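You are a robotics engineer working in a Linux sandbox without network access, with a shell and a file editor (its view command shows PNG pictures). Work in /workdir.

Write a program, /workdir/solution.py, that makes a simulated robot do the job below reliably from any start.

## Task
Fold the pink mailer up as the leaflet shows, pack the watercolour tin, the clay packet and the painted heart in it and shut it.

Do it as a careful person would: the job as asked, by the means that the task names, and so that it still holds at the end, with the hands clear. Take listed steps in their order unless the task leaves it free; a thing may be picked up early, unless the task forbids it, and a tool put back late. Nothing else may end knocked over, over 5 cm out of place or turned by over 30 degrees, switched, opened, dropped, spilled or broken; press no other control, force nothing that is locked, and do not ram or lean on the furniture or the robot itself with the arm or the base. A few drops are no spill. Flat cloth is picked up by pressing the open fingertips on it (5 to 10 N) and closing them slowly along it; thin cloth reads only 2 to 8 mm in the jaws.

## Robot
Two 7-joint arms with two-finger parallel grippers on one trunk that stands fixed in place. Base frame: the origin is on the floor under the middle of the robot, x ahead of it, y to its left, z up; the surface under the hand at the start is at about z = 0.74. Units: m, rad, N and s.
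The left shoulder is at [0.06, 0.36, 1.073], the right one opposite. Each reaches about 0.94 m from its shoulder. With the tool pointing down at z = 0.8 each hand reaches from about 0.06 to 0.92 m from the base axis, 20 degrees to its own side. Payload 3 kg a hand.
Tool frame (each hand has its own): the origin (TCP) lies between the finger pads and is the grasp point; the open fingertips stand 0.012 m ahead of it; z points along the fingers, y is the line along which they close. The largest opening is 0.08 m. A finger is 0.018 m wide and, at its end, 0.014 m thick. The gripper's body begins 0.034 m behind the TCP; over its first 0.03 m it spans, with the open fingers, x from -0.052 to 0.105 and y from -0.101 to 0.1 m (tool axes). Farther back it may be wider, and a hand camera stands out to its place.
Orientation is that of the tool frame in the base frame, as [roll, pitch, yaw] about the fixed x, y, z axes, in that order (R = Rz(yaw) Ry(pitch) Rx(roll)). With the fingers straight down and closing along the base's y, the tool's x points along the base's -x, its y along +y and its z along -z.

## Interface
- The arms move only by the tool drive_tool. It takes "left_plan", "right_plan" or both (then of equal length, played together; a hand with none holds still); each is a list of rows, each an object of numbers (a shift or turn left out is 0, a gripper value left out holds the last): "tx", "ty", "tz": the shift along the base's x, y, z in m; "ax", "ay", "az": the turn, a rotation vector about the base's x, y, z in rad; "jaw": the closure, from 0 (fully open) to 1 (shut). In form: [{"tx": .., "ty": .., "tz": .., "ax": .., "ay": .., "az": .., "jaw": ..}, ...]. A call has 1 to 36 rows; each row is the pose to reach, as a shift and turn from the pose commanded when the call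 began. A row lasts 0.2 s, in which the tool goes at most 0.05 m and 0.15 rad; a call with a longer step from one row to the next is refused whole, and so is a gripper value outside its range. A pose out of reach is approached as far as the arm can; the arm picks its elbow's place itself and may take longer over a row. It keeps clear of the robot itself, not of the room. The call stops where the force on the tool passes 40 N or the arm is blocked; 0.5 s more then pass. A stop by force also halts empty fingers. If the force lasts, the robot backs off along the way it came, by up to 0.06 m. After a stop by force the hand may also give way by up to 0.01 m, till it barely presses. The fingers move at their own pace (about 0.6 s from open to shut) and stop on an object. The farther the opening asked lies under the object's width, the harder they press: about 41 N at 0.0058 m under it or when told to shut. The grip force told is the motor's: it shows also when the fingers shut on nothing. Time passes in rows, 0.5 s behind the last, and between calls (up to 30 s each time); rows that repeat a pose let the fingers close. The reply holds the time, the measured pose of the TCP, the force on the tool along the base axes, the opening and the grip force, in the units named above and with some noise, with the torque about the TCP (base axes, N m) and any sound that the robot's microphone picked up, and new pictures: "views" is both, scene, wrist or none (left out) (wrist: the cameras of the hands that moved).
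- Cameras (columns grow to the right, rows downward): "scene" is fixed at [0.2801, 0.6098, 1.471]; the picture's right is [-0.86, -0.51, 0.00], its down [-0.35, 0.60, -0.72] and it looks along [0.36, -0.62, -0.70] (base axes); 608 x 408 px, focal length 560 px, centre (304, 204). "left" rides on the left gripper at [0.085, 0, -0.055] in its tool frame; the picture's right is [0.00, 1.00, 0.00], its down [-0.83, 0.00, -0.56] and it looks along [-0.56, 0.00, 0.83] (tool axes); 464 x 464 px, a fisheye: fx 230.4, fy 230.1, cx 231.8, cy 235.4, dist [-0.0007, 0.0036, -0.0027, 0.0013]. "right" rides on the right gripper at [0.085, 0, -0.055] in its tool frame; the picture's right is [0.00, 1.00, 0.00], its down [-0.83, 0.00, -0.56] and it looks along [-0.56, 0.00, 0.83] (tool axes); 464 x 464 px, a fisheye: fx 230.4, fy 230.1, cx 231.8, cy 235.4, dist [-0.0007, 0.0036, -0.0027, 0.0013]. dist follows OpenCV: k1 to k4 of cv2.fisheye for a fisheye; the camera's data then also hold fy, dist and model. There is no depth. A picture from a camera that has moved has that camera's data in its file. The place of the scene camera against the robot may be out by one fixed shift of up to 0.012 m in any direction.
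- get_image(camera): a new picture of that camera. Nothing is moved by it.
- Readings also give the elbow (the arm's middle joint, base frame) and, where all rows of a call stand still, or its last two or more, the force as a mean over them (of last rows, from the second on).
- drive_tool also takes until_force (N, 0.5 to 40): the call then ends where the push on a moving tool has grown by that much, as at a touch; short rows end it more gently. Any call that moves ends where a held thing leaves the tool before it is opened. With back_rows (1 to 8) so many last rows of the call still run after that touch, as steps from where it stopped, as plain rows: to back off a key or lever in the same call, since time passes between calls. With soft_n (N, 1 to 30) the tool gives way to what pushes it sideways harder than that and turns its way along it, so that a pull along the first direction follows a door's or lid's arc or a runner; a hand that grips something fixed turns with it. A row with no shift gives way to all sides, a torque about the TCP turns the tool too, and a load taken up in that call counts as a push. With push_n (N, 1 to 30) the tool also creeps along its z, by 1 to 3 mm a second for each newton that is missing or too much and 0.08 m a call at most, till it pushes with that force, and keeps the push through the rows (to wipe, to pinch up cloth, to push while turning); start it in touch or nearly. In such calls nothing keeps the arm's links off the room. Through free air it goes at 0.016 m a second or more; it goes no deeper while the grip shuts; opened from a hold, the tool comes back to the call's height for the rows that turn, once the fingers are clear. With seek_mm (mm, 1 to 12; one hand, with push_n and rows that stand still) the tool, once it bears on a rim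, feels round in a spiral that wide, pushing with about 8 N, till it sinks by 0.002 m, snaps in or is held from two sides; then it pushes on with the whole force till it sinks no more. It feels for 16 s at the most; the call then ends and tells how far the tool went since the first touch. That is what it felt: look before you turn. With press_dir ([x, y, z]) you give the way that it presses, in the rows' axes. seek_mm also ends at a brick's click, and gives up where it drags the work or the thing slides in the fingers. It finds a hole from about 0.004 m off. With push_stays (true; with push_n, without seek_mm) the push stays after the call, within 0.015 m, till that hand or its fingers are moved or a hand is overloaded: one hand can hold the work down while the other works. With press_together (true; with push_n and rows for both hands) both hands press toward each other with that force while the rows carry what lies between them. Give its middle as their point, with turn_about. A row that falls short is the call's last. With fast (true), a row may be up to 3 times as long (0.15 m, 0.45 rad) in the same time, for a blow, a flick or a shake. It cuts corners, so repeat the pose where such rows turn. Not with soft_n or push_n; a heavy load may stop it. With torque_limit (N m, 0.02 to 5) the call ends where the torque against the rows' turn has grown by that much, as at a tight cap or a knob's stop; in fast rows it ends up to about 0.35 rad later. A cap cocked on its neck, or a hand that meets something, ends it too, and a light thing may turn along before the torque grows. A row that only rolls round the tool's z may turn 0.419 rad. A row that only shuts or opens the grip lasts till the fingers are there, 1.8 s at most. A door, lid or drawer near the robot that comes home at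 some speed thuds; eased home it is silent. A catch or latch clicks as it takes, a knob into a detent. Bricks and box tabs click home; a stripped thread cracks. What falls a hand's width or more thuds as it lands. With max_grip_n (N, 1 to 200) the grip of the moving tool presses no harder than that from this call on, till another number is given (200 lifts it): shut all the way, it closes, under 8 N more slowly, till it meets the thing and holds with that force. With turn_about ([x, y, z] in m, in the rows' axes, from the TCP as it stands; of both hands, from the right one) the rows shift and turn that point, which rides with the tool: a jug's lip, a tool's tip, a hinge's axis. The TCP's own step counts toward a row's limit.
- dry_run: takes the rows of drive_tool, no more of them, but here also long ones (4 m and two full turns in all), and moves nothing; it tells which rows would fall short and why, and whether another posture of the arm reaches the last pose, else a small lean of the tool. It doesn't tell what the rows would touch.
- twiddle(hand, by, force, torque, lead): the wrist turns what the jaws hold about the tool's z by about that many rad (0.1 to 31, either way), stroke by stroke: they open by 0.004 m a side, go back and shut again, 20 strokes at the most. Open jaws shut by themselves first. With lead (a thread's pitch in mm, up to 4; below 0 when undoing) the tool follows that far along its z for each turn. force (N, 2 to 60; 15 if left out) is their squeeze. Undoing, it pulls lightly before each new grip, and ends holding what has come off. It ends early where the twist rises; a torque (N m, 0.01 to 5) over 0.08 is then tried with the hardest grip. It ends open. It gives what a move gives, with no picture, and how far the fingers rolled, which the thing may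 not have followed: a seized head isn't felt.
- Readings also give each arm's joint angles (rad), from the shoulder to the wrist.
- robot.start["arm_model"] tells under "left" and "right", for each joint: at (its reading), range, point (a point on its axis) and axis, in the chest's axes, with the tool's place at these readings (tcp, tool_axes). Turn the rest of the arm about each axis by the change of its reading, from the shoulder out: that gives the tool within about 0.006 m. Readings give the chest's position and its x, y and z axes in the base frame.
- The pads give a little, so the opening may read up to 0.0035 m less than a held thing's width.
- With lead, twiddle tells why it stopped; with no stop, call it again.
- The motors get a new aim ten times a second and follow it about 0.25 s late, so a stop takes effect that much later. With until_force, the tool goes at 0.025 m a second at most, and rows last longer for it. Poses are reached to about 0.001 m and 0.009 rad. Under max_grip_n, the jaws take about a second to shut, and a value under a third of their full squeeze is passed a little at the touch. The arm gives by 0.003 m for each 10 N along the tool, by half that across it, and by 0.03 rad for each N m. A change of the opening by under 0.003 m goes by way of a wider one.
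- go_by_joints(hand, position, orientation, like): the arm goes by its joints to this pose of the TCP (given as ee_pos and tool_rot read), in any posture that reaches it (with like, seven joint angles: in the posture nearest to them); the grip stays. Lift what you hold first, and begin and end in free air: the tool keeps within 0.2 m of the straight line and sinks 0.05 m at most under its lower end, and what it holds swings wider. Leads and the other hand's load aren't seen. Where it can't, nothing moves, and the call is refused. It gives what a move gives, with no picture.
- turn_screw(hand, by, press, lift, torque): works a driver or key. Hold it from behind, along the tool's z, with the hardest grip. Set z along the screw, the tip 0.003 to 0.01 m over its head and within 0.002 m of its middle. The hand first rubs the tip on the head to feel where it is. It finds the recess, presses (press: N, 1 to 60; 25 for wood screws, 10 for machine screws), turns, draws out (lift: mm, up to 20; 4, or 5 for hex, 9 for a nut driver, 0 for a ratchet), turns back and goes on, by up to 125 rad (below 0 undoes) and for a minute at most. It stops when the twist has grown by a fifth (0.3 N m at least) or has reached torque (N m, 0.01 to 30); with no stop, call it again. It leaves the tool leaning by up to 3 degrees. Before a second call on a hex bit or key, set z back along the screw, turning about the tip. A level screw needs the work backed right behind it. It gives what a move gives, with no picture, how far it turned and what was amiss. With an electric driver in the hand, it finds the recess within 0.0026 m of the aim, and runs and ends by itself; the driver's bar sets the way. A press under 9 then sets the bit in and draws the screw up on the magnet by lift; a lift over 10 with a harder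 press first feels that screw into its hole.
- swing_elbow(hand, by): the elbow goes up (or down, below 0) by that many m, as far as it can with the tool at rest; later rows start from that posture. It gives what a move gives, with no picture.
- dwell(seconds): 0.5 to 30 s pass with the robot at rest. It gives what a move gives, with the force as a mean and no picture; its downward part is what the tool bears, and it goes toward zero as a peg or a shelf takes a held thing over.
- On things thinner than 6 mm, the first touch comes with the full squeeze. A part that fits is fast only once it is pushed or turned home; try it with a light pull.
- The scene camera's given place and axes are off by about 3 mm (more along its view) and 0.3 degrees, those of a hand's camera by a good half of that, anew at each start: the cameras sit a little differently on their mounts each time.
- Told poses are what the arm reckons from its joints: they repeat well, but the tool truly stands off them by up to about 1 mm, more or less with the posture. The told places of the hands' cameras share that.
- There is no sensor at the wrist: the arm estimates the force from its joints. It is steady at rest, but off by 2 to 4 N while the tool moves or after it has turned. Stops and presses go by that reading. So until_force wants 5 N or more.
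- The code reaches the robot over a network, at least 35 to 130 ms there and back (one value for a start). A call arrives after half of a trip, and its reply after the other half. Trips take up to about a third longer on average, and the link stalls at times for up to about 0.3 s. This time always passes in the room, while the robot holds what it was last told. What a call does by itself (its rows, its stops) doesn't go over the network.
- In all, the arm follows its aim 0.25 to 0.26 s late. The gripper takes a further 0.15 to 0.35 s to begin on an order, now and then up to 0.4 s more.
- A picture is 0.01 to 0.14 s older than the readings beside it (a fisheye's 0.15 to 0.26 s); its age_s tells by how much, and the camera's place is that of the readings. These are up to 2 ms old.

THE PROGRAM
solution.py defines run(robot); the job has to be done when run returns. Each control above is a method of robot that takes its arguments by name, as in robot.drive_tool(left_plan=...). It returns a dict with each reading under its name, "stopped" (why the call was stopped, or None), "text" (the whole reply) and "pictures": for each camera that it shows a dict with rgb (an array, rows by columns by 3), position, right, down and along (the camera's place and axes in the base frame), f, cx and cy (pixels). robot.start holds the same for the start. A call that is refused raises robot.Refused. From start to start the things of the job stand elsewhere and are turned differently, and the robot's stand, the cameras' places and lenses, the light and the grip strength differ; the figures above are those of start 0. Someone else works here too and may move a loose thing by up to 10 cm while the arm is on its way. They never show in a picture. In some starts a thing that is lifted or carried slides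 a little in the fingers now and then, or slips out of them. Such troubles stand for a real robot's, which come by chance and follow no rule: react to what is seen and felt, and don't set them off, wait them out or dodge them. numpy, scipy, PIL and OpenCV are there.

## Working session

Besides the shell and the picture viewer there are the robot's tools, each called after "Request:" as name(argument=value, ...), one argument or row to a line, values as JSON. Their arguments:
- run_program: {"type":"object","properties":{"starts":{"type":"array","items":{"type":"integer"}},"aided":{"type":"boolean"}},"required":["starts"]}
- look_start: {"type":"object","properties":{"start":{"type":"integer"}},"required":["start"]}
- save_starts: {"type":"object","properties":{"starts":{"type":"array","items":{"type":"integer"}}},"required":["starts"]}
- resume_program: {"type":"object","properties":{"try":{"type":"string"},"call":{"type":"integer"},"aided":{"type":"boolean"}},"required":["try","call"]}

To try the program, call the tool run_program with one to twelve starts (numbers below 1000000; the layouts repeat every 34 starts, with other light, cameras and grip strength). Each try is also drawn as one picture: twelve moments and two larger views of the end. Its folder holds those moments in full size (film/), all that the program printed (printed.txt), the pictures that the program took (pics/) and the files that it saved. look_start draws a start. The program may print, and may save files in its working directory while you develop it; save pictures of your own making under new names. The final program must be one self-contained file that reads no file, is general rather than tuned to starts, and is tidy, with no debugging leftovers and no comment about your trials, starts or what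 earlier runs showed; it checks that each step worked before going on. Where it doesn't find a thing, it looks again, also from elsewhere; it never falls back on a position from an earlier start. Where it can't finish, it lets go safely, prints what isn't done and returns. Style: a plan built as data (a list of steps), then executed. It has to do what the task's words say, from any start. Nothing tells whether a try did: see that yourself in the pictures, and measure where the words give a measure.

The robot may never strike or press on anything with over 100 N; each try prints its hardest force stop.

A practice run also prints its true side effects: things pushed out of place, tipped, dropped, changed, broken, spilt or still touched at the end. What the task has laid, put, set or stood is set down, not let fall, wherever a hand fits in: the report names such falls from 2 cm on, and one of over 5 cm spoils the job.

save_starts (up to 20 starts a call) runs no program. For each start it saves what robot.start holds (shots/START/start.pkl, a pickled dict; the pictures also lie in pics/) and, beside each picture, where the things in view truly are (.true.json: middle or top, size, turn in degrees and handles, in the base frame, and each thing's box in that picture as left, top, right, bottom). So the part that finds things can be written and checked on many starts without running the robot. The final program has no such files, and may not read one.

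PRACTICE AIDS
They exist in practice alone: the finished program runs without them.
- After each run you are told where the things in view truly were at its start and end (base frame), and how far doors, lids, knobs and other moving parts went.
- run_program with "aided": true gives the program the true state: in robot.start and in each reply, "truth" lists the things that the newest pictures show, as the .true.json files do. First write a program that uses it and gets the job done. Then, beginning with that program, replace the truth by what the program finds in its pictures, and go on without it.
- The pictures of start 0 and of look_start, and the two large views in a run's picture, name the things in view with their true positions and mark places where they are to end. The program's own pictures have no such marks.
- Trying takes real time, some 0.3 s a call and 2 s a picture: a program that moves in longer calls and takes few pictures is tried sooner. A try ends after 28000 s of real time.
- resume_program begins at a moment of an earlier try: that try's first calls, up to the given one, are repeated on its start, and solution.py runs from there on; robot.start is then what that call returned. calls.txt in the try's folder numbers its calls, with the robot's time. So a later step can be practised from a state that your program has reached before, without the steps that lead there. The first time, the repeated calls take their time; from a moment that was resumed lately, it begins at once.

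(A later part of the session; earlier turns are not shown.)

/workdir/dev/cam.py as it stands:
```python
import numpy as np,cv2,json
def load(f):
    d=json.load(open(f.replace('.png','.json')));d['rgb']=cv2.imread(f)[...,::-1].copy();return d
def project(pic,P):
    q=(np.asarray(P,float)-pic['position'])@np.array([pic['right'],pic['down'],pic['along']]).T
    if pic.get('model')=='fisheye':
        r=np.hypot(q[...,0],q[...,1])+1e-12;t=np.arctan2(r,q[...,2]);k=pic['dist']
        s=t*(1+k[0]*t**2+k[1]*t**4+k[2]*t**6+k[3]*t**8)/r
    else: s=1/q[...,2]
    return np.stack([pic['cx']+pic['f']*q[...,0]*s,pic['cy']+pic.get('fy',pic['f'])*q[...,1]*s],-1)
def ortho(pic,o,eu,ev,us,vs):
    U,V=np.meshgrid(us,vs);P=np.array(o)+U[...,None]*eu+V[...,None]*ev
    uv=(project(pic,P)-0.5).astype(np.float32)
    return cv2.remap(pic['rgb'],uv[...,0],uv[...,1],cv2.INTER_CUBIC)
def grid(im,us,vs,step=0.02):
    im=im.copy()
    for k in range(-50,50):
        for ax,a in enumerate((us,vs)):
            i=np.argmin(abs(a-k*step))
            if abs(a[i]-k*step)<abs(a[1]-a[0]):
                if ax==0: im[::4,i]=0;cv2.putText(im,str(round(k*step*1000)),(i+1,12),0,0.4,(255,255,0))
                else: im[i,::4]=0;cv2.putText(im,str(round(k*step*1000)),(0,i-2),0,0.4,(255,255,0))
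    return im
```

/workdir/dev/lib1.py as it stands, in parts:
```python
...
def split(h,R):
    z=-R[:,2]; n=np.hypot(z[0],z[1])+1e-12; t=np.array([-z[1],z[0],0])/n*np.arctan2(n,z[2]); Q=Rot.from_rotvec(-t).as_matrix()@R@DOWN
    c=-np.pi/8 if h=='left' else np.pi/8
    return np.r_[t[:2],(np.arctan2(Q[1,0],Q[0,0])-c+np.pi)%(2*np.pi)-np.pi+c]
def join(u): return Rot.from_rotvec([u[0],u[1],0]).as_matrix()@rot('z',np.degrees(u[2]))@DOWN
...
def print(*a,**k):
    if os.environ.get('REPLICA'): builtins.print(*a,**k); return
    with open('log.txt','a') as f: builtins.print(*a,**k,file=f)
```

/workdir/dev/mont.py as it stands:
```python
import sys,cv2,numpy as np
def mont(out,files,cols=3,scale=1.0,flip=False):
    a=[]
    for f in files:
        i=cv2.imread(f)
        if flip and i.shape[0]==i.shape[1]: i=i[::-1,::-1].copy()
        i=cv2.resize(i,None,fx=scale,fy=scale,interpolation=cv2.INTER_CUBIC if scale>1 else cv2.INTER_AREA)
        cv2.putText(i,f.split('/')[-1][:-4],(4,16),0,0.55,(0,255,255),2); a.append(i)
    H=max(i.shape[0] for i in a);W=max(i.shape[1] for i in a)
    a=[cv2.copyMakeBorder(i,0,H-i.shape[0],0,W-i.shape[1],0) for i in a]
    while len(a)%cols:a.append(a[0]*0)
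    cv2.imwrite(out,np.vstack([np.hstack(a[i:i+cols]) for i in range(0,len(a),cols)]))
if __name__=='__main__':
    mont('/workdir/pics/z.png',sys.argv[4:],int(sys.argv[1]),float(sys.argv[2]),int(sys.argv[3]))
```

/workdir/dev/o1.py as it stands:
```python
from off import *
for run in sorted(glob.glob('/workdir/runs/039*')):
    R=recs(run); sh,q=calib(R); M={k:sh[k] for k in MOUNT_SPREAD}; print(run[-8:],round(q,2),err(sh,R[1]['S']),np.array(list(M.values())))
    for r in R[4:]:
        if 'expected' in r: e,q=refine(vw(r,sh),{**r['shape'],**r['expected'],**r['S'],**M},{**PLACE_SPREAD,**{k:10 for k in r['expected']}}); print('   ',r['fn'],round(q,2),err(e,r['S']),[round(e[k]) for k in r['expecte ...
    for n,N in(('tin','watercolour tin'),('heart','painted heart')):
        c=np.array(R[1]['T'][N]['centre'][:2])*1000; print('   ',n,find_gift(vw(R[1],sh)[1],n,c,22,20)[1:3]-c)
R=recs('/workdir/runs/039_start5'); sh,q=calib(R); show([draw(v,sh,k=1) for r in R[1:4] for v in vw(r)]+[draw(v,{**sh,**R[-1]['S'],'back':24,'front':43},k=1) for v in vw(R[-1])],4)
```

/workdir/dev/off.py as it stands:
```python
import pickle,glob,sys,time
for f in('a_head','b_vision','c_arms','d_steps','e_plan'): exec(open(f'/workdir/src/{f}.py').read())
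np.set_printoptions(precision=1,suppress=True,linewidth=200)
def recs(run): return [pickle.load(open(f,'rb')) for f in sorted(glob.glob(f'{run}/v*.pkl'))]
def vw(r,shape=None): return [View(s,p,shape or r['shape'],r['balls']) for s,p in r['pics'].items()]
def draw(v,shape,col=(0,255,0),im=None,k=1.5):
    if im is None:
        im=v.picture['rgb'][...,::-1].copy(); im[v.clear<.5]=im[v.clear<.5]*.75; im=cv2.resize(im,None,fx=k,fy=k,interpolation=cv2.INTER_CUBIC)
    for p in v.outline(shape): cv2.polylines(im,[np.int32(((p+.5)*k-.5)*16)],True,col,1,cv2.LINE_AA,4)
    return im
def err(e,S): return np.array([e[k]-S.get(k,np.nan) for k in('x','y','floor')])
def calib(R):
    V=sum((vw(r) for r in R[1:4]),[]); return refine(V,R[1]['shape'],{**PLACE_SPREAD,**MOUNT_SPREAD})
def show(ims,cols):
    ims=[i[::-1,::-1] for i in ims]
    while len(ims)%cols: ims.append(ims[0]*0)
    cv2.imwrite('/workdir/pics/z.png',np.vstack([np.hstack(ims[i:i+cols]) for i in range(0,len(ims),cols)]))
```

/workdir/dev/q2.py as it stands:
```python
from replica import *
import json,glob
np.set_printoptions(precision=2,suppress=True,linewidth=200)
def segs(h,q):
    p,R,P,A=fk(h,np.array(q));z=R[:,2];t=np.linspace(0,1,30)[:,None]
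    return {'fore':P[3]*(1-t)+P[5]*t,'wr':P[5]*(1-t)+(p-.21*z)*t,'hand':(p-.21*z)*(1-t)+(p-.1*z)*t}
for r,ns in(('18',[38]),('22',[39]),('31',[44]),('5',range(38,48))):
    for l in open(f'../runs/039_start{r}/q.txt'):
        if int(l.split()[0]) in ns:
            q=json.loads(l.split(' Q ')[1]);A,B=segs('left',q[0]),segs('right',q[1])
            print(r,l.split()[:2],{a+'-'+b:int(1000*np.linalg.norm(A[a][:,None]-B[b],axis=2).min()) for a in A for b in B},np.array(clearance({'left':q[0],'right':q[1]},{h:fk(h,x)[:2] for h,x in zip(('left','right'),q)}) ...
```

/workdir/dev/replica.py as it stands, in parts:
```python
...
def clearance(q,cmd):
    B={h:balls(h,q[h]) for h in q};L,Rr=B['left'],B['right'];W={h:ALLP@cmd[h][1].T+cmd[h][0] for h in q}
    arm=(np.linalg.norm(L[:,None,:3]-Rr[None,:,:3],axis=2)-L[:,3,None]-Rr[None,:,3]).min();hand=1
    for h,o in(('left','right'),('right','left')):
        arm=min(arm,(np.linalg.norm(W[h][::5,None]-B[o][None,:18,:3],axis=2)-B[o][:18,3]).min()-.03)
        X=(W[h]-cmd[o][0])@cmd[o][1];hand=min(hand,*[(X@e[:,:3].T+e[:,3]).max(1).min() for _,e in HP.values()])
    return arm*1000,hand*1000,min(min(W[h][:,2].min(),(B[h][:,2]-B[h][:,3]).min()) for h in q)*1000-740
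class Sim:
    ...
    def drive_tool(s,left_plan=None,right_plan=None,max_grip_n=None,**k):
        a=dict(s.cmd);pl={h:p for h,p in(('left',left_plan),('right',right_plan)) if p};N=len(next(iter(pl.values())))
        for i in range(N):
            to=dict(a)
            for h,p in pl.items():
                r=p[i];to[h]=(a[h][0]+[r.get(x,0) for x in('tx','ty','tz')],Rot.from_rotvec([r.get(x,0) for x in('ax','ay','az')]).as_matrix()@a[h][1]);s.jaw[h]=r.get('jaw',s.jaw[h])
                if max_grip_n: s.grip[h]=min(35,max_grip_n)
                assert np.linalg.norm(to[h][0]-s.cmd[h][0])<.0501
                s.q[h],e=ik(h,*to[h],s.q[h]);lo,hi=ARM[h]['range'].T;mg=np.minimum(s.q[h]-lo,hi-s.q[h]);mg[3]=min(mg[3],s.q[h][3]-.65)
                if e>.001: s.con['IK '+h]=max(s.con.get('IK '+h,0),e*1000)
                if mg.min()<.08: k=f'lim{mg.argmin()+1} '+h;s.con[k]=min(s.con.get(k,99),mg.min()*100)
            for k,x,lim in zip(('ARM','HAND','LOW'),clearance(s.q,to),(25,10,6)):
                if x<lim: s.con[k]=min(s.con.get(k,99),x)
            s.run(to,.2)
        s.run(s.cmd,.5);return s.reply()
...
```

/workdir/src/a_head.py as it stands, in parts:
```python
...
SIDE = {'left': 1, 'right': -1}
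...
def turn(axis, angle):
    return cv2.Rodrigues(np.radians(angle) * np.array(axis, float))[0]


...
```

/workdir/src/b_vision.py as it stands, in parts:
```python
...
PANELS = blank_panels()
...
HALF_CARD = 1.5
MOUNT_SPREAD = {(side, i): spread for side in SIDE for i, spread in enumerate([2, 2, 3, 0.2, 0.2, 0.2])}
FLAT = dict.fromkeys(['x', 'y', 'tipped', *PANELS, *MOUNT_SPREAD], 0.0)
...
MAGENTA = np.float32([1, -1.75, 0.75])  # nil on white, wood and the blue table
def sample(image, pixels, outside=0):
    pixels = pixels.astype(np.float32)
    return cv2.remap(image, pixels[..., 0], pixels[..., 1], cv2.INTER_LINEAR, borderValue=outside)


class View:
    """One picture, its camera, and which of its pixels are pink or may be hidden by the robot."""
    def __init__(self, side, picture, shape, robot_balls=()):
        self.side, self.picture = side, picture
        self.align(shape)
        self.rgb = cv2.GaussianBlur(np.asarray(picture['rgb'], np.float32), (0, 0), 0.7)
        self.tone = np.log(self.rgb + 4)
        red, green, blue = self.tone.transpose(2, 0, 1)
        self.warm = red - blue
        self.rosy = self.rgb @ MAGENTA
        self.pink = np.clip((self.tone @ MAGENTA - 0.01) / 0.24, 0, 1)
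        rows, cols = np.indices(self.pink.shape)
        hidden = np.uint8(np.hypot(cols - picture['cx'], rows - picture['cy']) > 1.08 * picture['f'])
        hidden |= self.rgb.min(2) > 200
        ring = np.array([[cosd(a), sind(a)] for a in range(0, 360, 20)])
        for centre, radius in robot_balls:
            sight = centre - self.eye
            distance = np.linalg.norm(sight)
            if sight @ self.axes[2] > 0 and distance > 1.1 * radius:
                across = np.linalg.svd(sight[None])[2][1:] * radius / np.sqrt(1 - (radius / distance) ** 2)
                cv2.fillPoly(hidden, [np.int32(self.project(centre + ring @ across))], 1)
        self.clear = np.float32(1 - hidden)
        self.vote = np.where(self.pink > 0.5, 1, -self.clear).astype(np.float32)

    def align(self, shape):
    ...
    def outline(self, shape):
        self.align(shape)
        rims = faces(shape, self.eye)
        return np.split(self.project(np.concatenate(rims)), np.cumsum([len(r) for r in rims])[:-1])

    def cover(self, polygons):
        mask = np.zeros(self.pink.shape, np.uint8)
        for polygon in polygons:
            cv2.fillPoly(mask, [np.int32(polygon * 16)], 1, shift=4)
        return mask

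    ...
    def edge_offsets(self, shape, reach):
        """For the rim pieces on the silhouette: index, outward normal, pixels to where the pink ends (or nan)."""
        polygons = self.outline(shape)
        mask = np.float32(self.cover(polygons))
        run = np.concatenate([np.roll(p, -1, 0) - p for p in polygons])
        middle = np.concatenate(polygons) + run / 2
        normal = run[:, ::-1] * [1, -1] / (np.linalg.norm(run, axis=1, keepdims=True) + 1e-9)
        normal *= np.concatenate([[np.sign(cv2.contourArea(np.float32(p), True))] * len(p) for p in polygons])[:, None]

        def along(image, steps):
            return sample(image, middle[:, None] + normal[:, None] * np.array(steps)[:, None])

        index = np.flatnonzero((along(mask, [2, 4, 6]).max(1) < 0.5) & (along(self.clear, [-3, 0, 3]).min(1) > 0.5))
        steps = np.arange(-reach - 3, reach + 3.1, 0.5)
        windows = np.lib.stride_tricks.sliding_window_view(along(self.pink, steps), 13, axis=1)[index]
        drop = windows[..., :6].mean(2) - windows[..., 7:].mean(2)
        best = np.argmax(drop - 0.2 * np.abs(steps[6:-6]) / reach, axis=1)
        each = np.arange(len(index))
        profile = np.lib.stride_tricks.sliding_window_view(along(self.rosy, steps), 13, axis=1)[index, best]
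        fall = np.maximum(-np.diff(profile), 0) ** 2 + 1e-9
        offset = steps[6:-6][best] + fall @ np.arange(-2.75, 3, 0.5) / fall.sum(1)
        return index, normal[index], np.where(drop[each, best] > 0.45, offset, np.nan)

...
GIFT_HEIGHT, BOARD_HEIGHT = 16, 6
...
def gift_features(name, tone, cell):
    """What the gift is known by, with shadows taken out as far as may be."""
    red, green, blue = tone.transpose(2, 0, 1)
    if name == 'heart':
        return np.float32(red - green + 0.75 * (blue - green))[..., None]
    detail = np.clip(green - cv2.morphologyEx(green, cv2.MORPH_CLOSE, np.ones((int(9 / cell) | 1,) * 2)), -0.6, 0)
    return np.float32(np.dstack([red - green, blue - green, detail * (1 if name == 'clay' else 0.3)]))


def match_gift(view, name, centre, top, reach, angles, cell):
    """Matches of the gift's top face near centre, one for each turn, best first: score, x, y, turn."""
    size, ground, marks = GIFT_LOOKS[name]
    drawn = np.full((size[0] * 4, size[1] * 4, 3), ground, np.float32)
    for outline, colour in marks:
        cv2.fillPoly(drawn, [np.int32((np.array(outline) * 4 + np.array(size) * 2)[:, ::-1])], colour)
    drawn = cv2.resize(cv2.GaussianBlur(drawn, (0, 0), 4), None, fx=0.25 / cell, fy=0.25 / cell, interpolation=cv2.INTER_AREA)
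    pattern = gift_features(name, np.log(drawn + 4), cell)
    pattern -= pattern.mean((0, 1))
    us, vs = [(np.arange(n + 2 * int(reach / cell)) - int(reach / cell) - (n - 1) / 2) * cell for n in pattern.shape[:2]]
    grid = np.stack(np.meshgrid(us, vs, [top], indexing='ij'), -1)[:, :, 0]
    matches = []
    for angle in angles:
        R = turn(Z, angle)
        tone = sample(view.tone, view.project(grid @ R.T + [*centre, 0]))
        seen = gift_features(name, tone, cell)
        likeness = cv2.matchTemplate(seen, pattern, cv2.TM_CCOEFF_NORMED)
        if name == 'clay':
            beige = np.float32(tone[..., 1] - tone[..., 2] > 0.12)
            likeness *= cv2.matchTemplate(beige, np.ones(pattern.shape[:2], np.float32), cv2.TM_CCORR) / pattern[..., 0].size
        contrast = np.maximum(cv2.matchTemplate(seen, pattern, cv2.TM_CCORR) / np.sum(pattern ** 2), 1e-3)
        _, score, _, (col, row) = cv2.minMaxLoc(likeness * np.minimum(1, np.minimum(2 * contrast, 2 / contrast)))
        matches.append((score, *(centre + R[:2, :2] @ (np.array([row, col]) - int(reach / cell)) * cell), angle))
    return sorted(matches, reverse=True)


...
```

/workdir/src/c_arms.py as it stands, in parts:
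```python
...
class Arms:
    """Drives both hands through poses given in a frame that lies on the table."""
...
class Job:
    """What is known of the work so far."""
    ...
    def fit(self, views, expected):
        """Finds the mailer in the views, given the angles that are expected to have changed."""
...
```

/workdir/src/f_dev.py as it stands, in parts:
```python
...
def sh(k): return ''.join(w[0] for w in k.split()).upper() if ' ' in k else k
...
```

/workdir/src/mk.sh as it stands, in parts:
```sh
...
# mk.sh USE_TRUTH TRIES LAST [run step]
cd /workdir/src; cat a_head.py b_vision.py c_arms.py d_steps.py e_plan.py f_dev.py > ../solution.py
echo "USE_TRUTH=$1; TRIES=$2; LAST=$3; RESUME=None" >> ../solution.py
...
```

View /workdir/pics/z.png

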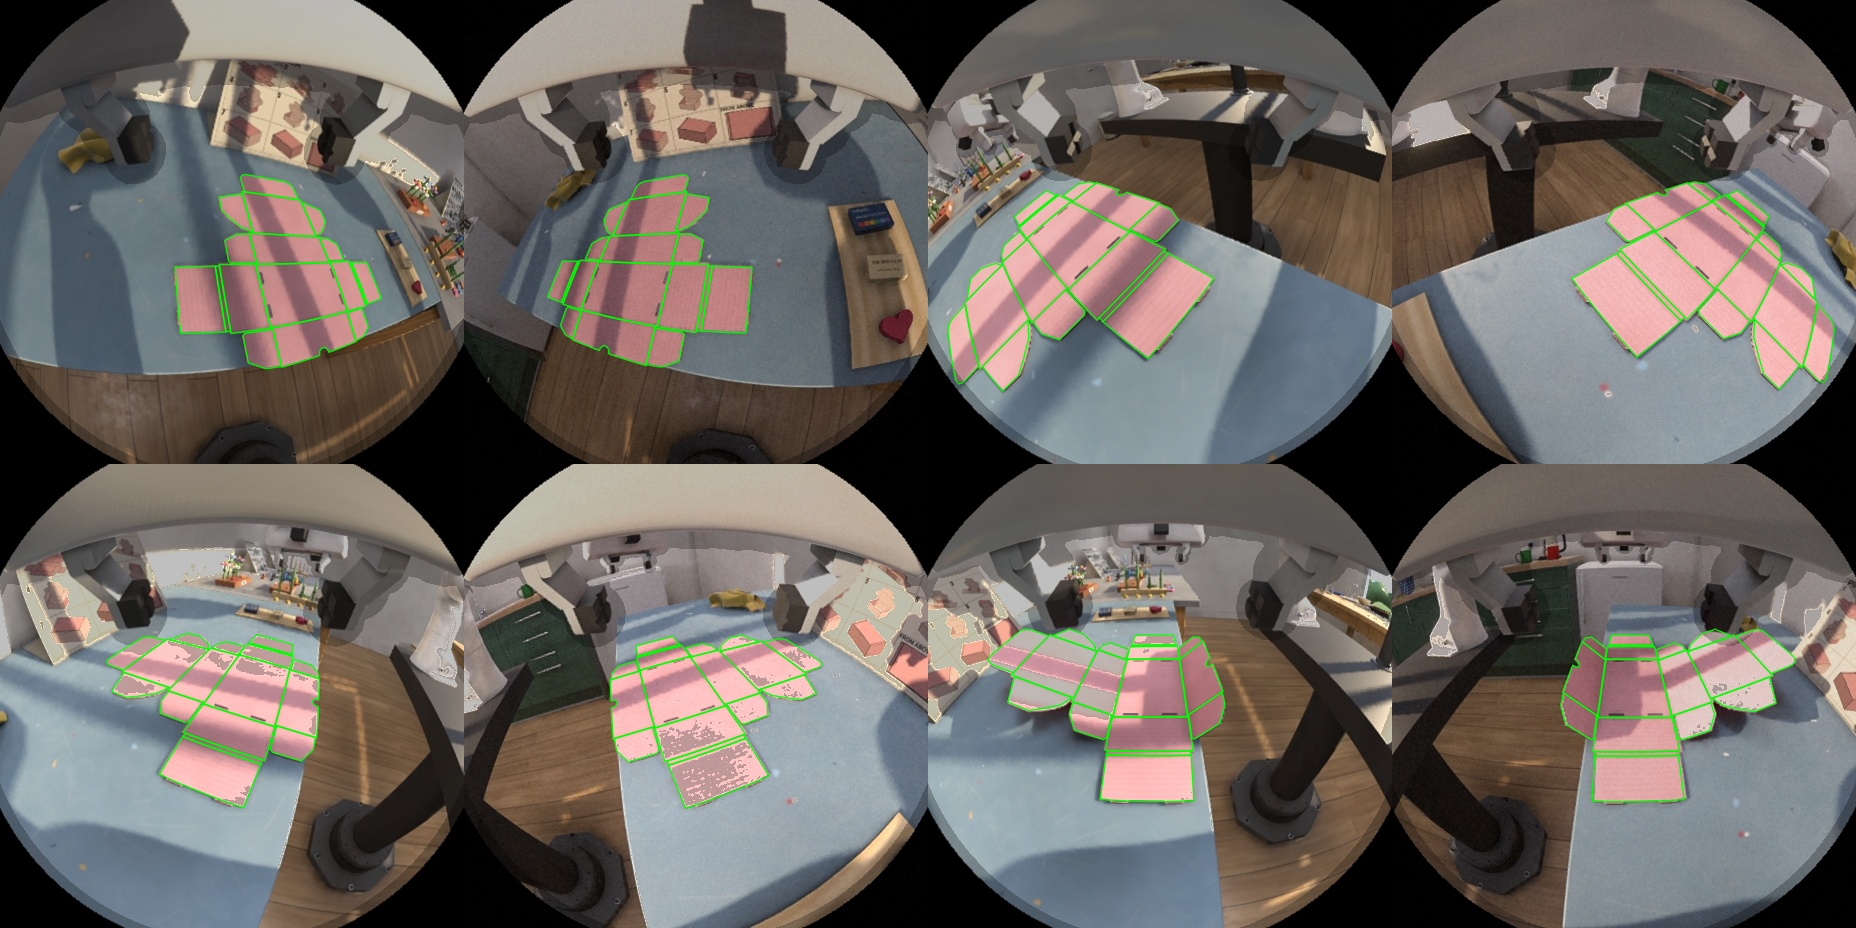

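```bash
cd /workdir/dev; cat > o2.py <<'E'
from off import *
acc=0;W=0; xs=np.arange(-130,295,.5); ys=np.arange(0,235,.5)
for run in sorted(glob.glob('/workdir/runs/039*')):
    R=recs(run); sh,q=calib(R)
    for r in R[1:4]:
        for v in vw(r,sh):
            G=np.stack(np.meshgrid(xs,ys*SIDE[v.side],[3],indexing='ij'),-1)[:,:,0]@turn(Z,sh['floor']).T+[sh['x'],sh['y'],0]
            w=((v.eye[2])/np.linalg.norm(G-v.eye,axis=2)**2*300)**4*sample(v.clear,v.project(G)); acc=acc+w[...,None]*sample(v.rgb,v.project(G)); W=W+w[...,None]
im=np.uint8(acc/W)[...,::-1].transpose(1,0,2).copy()
for n,p in PANELS.items(): cv2.polylines(im,[np.int32((np.array(p[3])-[xs[0],0])*2)],True,(0,255,0),1)
pl=np.full((300,850,3),255,np.uint8); R=recs('/workdir/runs/039_start5'); sh,q=calib(R)
import cam
L=[(v,{**sh,**R[-1]['S'],'back':24,'front':43}) for v in vw(R[-1])]+[(View('left',cam.load('../runs/026_start0/pics/130_left.png'),FLAT),{**FLAT,'x':493,'y':75,'back':77,'front':80,**{k:75 for k in PANELS if 'ear' in k}})]
for i,(v,s) in enumerate(L):
    m=v.cover(v.outline(s)); mag=v.tone@MAGENTA; g=v.rgb[...,1]
    for k,c in(((cv2.dilate(m,np.ones((70,70)))>cv2.dilate(m,np.ones((7,7)))),(200,120,0)),(cv2.erode(m,np.ones((7,7)))>0,(0,0,255))):
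        pl[np.clip(200-mag[k]*400,0,299).astype(int),i*280+g[k].astype(int)]=c
pl[::40]=0
cv2.imwrite('../pics/z.png',np.vstack([im,pl]))
E
python o2.py
```

```text
(no output)
```

View /workdir/pics/z.png

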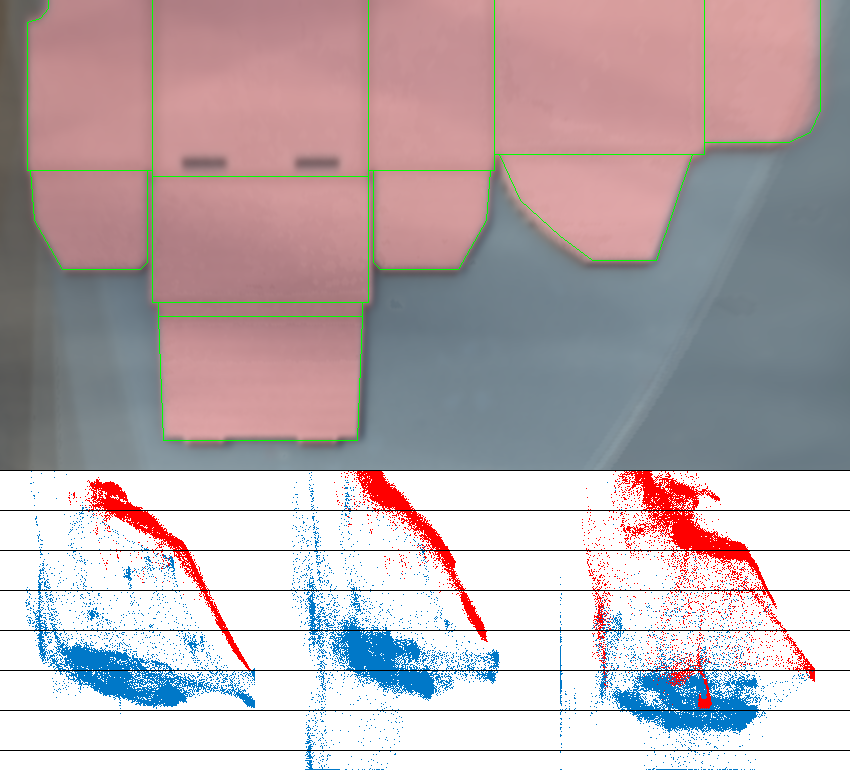

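```bash
cd /workdir/src; python - <<'E'
s=open('b_vision.py').read()
s=s.replace('''        self.pink = np.clip((self.tone @ MAGENTA - 0.01) / 0.24, 0, 1)
''','''        magenta, light = self.tone @ MAGENTA, self.rgb[..., 1]
        cast = np.median(magenta[(magenta < 0.18) & (light > 50) & (light < 200)])
        glare = np.clip((light - 225) / 15, 0, 1)
        share = (magenta - cast * np.interp(light, [180, 250], [1, 0])) / np.interp(light, [100, 180, 250], [0.4, 0.3, 0.03])
        self.pink = np.float32(np.clip(1.6 * share - 0.3, 0, 1) * (1 - glare) + 0.5 * glare)
''').replace("        hidden |= self.rgb.min(2) > 200\n","")
s=s.replace('''        self.clear = np.float32(1 - hidden)
        self.vote = np.where(self.pink > 0.5, 1, -self.clear).astype(np.float32)
''','''        self.vote = np.float32((2 * self.pink - 1 + 0.5 * glare) * ((hidden == 0) | (self.pink > 0.7)))
        self.clear = np.float32(hidden == 0)
        self.legible = np.float32(1 - glare)
''')
s=s.replace("(along(self.clear, [-3, 0, 3]).min(1) > 0.5))","(along(self.clear, [-3, 0, 3]).min(1) > 0.5)\n                               & (along(self.legible, [-3, 3]).max(1) > 0.5))")
s=s.replace("drop[each, best] > 0.45","drop[each, best] > 0.3").replace("self.rosy = self.rgb @ MAGENTA\n        ","").replace("        rows, cols = np.indices","        self.rosy = self.rgb @ MAGENTA + 15 * self.pink\n        rows, cols = np.indices")
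s=s.replace("        red, green, blue = self.tone.transpose(2, 0, 1)\n        self.warm = red - blue\n","        self.warm = self.tone[..., 0] - self.tone[..., 2]\n")
s=s.replace("[top], indexing","[top - GIFT_HEIGHT / 2 * (name == 'heart')], indexing").replace("np.float32(red - green + 0.75 * (blue - green))[..., None]","(tone @ MAGENTA)[..., None]")
s=s.replace("[2, 2, 3, 0.2, 0.2, 0.2]","[1.5, 1.5, 2, 0.2, 0.2, 0.2]")
open('b_vision.py','w').write(s)
s=open('../dev/replica.py').read()
s=s.replace(".min()-.03)",".min()+.02)").replace("(25,10,6)","(55,10,6)")
open('../dev/replica.py','w').write(s)
s=open('../dev/off.py').read()
s+='''def refit(r,M=None):
    job=Job.__new__(Job); job.arms=Arms.__new__(Arms); job.shape={**r['shape'],**(M or {})}; q=job.fit(vw(r,job.shape),r['expected']); return job.shape,q
'''
open('../dev/off.py','w').write(s)
s=open('../dev/o1.py').read().split('\n')
s[4]="        if 'expected' in r: e,q=refit(r,M); print('   ',r['fn'],round(q,2),err(e,r['S']),[round(e[k]) for k in r['expected']])"
open('../dev/o1.py','w').write('\n'.join(s[:-2]))
E
cd ../dev; python o1.py; python q2.py | sed 's/{.*}//'; python kin2.py
```

```text
_start18 0.99 [-0.4  1.2  0.1] [ 0.2  0.7  0.7  0.1 -0.1 -0.   1.   0.6  0.3 -0.2 -0.2  0.3]
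    slide_to_edge 0.87 [1.2 1.2 0.2] []
    look 0.99 [-0.1  1.   0.1] []
    tin [1.2 2.7]
    heart [3.  1.1]
_start22 1.0 [-1.2 -0.7  0.2] [-0.7 -0.2  1.8 -0.2 -0.1  0.2  0.8  0.7  0.8 -0.3  0.1  0.1]
    slide_to_edge 0.95 [-0.7 -0.3  0.2] []
    look 1.0 [-1.2 -0.7  0.1] []
    tin [-0.1  1.7]
    heart [0.8 0.6]
_start31 1.0 [-0.9  1.8  0.4] [ 0.3  0.3  4.6  0.1 -0.2  0.1 -0.3  0.3  3.5 -0.   0.1  0.2]
    slide_to_edge 0.9 [-0.3  0.7  0.6] []
    look 0.99 [-0.9  1.1 -0.1] []
    tin [0.1 3.6]
    heart [2.8 3.7]
9_start5 0.98 [ 0.3 -0.6  0. ] [ 1.6 -0.6  4.8 -0.2 -0.   0.1 -1.2  1.   2.1 -0.3 -0.   0.2]
    slide_to_edge 0.8 [ 2.9 -0.1 -0.1] []
    look 0.99 [ 0.8 -0.2 -0.1] []
    look 0.79 [1.1 0.  0.3] [24, 0, 42]
    tin [ 3.1 -0.4]
    heart [ 2.9 -1.5]
18 ['38', 'start_creases:639']  87.0
22 ['39', 'start_creases:639']  84.0
31 ['44', 'start_creases:639']  79.0
5 ['38', 'start_creases:638']  202.0
5 ['39', 'start_creases:639']  69.0
5 ['40', 'start_creases:640']  192.0
5 ['41', 'lift_off:615']  221.0
5 ['42', 'start_creases:642']  179.0
5 ['43', 'hold_down:606']  145.0
5 ['44', 'hold_down:608']  136.0
5 ['45', 'hold_down:611']  135.0
5 ['46', 'hold_down:611']  135.0
5 ['47', 'start_creases:644']  59.0
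(496, 120, 0) 403 
(496, 200, 0) 404 
(496, 335, 0, 640) 421 
(446, 290, 0, 500) 419 3:lim4 left=6@raise_128 | 6:lim6 right=0@fold_e189,IK right=-66@stand_167,lim5 right=0@stand_167 | 7:IK right=-395@lock_s261,lim6 right=0@raise_220,lim5 right=0@raise_220,lim4 right=-24@lock_s252,ARM=8@lock_s261 | 8:IK right=-66@stand_167,lim6 right=0@raise_220,ARM=34@lock_s250 | 9:IK right=-64@stand_167,lim6 right=0@stand_167 | 10:IK right=-404@pack352,lim6 right=0@seek_g315,lim5 right=0@pack350,lim4 right=-20@pack350 | 11:IK right=-345@pack360,lim6 right=0@seek_g315,lim5 right=0@pack350,lim4 right=-22@pack352 | 12:IK right=-339@pack360,lim6 right=0@seek_g315,lim5 right=0@pack350,lim4 right=-17@pack355 | 13:IK right=-336@fold_t391,lim6 right=0@fold_t391,lim4 right=-16@fold_t391 | 14:IK right=-234@fold_w417,lim6 right=0@fold_w417 | 15:IK right=-52@fold_w417,lim6 right=0@fold_w417,lim7 right=0@fold_w417,lim2 right=0@fold_w417 | 16:IK right=-66@lower_436,lim6 right=0@lower_435
(568, 120, 0, 650) 404 
(568, 270, 0, 650) 419 
(520, 140, 0, 700) 404 
(480, 120, 0, 650) 404 
```

```bash
cd /workdir/runs; grep -h '^3[78] ' 039_start18/q.txt; grep -h '^3[89] ' 039_start22/q.txt; grep -h '^4[34] ' 039_start31/q.txt; grep -h '^3[89] \|^47 ' 039_start5/q.txt; grep '"bA"' 019_start0/q.txt; cd ../dev; python mont.py 3 1 1 $(for s in 22 31; do ls ../runs/039_start$s/pics/*.png | tail -3; done)
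```

```text
37 start_creases:638 t=56.7 [537.1 316.2  16.4] F[-2 -2 16] g79.6 | [300.6 225.9  -9.8] F[0 5 2] g0.0 Q [[-0.442, 0.579, 0.475, 2.265, -0.456, 0.607, -2.742], [1.072, 0.85, 0.241, 1.803, -1.417, 0.836, -0.737]]
38 start_creases:639 t=60.8 [537.3 316.1  16.5] F[ 0  0 18] g79.6 | [381.4 226.  121.2] F[-2  2  0] g0.0 Q [[-0.442, 0.579, 0.475, 2.265, -0.456, 0.607, -2.742], [0.869, 0.616, 0.318, 1.84, -1.173, 0.799, -1.133]]
38 start_creases:638 t=58.8 [582.8 352.5  16.5] F[ 1  2 10] g80.1 | [346.9 261.6 -10.1] F[ 0  0 -6] g0.0 Q [[-0.494, 0.663, 0.48, 2.103, -0.48, 0.705, -2.805], [1.066, 0.946, 0.206, 1.611, -1.34, 0.829, -0.89]]
39 start_creases:639 t=62.8 [583.  352.5  16.6] F[ 2  1 10] g80.1 | [423.8 261.5 116.4] F[-3  0 -7] g0.0 Q [[-0.494, 0.663, 0.48, 2.103, -0.48, 0.705, -2.805], [0.881, 0.749, 0.291, 1.628, -1.129, 0.824, -1.248]]
43 start_creases:638 t=64.2 [573.3 162.8  16.8] F[ 1 -1 11] g79.5 | [335.4  73.9 -10.3] F[2 3 1] g0.0 Q [[-0.052, 0.682, 0.393, 2.028, -0.3, 0.688, -2.606], [0.719, 0.665, 0.38, 2.229, -1.775, 0.812, -0.506]]
44 start_creases:639 t=68.7 [573.6 162.7  16.9] F[ 2 -2 12] g79.5 | [444.6  72.4 141.2] F[0 2 1] g0.0 Q [[-0.052, 0.682, 0.393, 2.028, -0.3, 0.688, -2.604], [0.483, 0.354, 0.408, 2.22, -1.335, 0.59, -1.138]]
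38 start_creases:638 t=59.1 [660.2 144.8  17.1] F[-3  2 12] g79.7 | [423.6  54.5  -9.8] F[ 4 -1  2] g0.0 Q [[-0.143, 0.934, 0.548, 1.63, -0.487, 0.927, -2.545], [0.653, 0.686, 0.26, 2.14, -1.859, 0.681, -0.583]]
39 start_creases:639 t=64.4 [660.4 144.8  17.2] F[-2  2 13] g79.7 | [545.3  54.  147.3] F[2 1 0] g0.0 Q [[-0.143, 0.934, 0.548, 1.63, -0.487, 0.927, -2.545], [0.421, 0.456, 0.312, 2.051, -1.269, 0.51, -1.363]]
47 start_creases:644 t=80.5 [589.9 137.8  17. ] F[-2  4 18] g79.7 | [498.1  54.4  57.8] F[-1  0  0] g0.0 Q [[-0.185, 0.819, 0.583, 1.878, -0.463, 0.848, -2.485], [0.414, 0.607, 0.335, 2.063, -1.283, 0.464, -1.311]]
["bA", 32.1, [-0.054, 0.798, 0.511, 1.874, -0.414, 0.78, -2.45], [0.431, 0.264, 0.304, 2.325, -1.384, 0.449, -1.189]]
```

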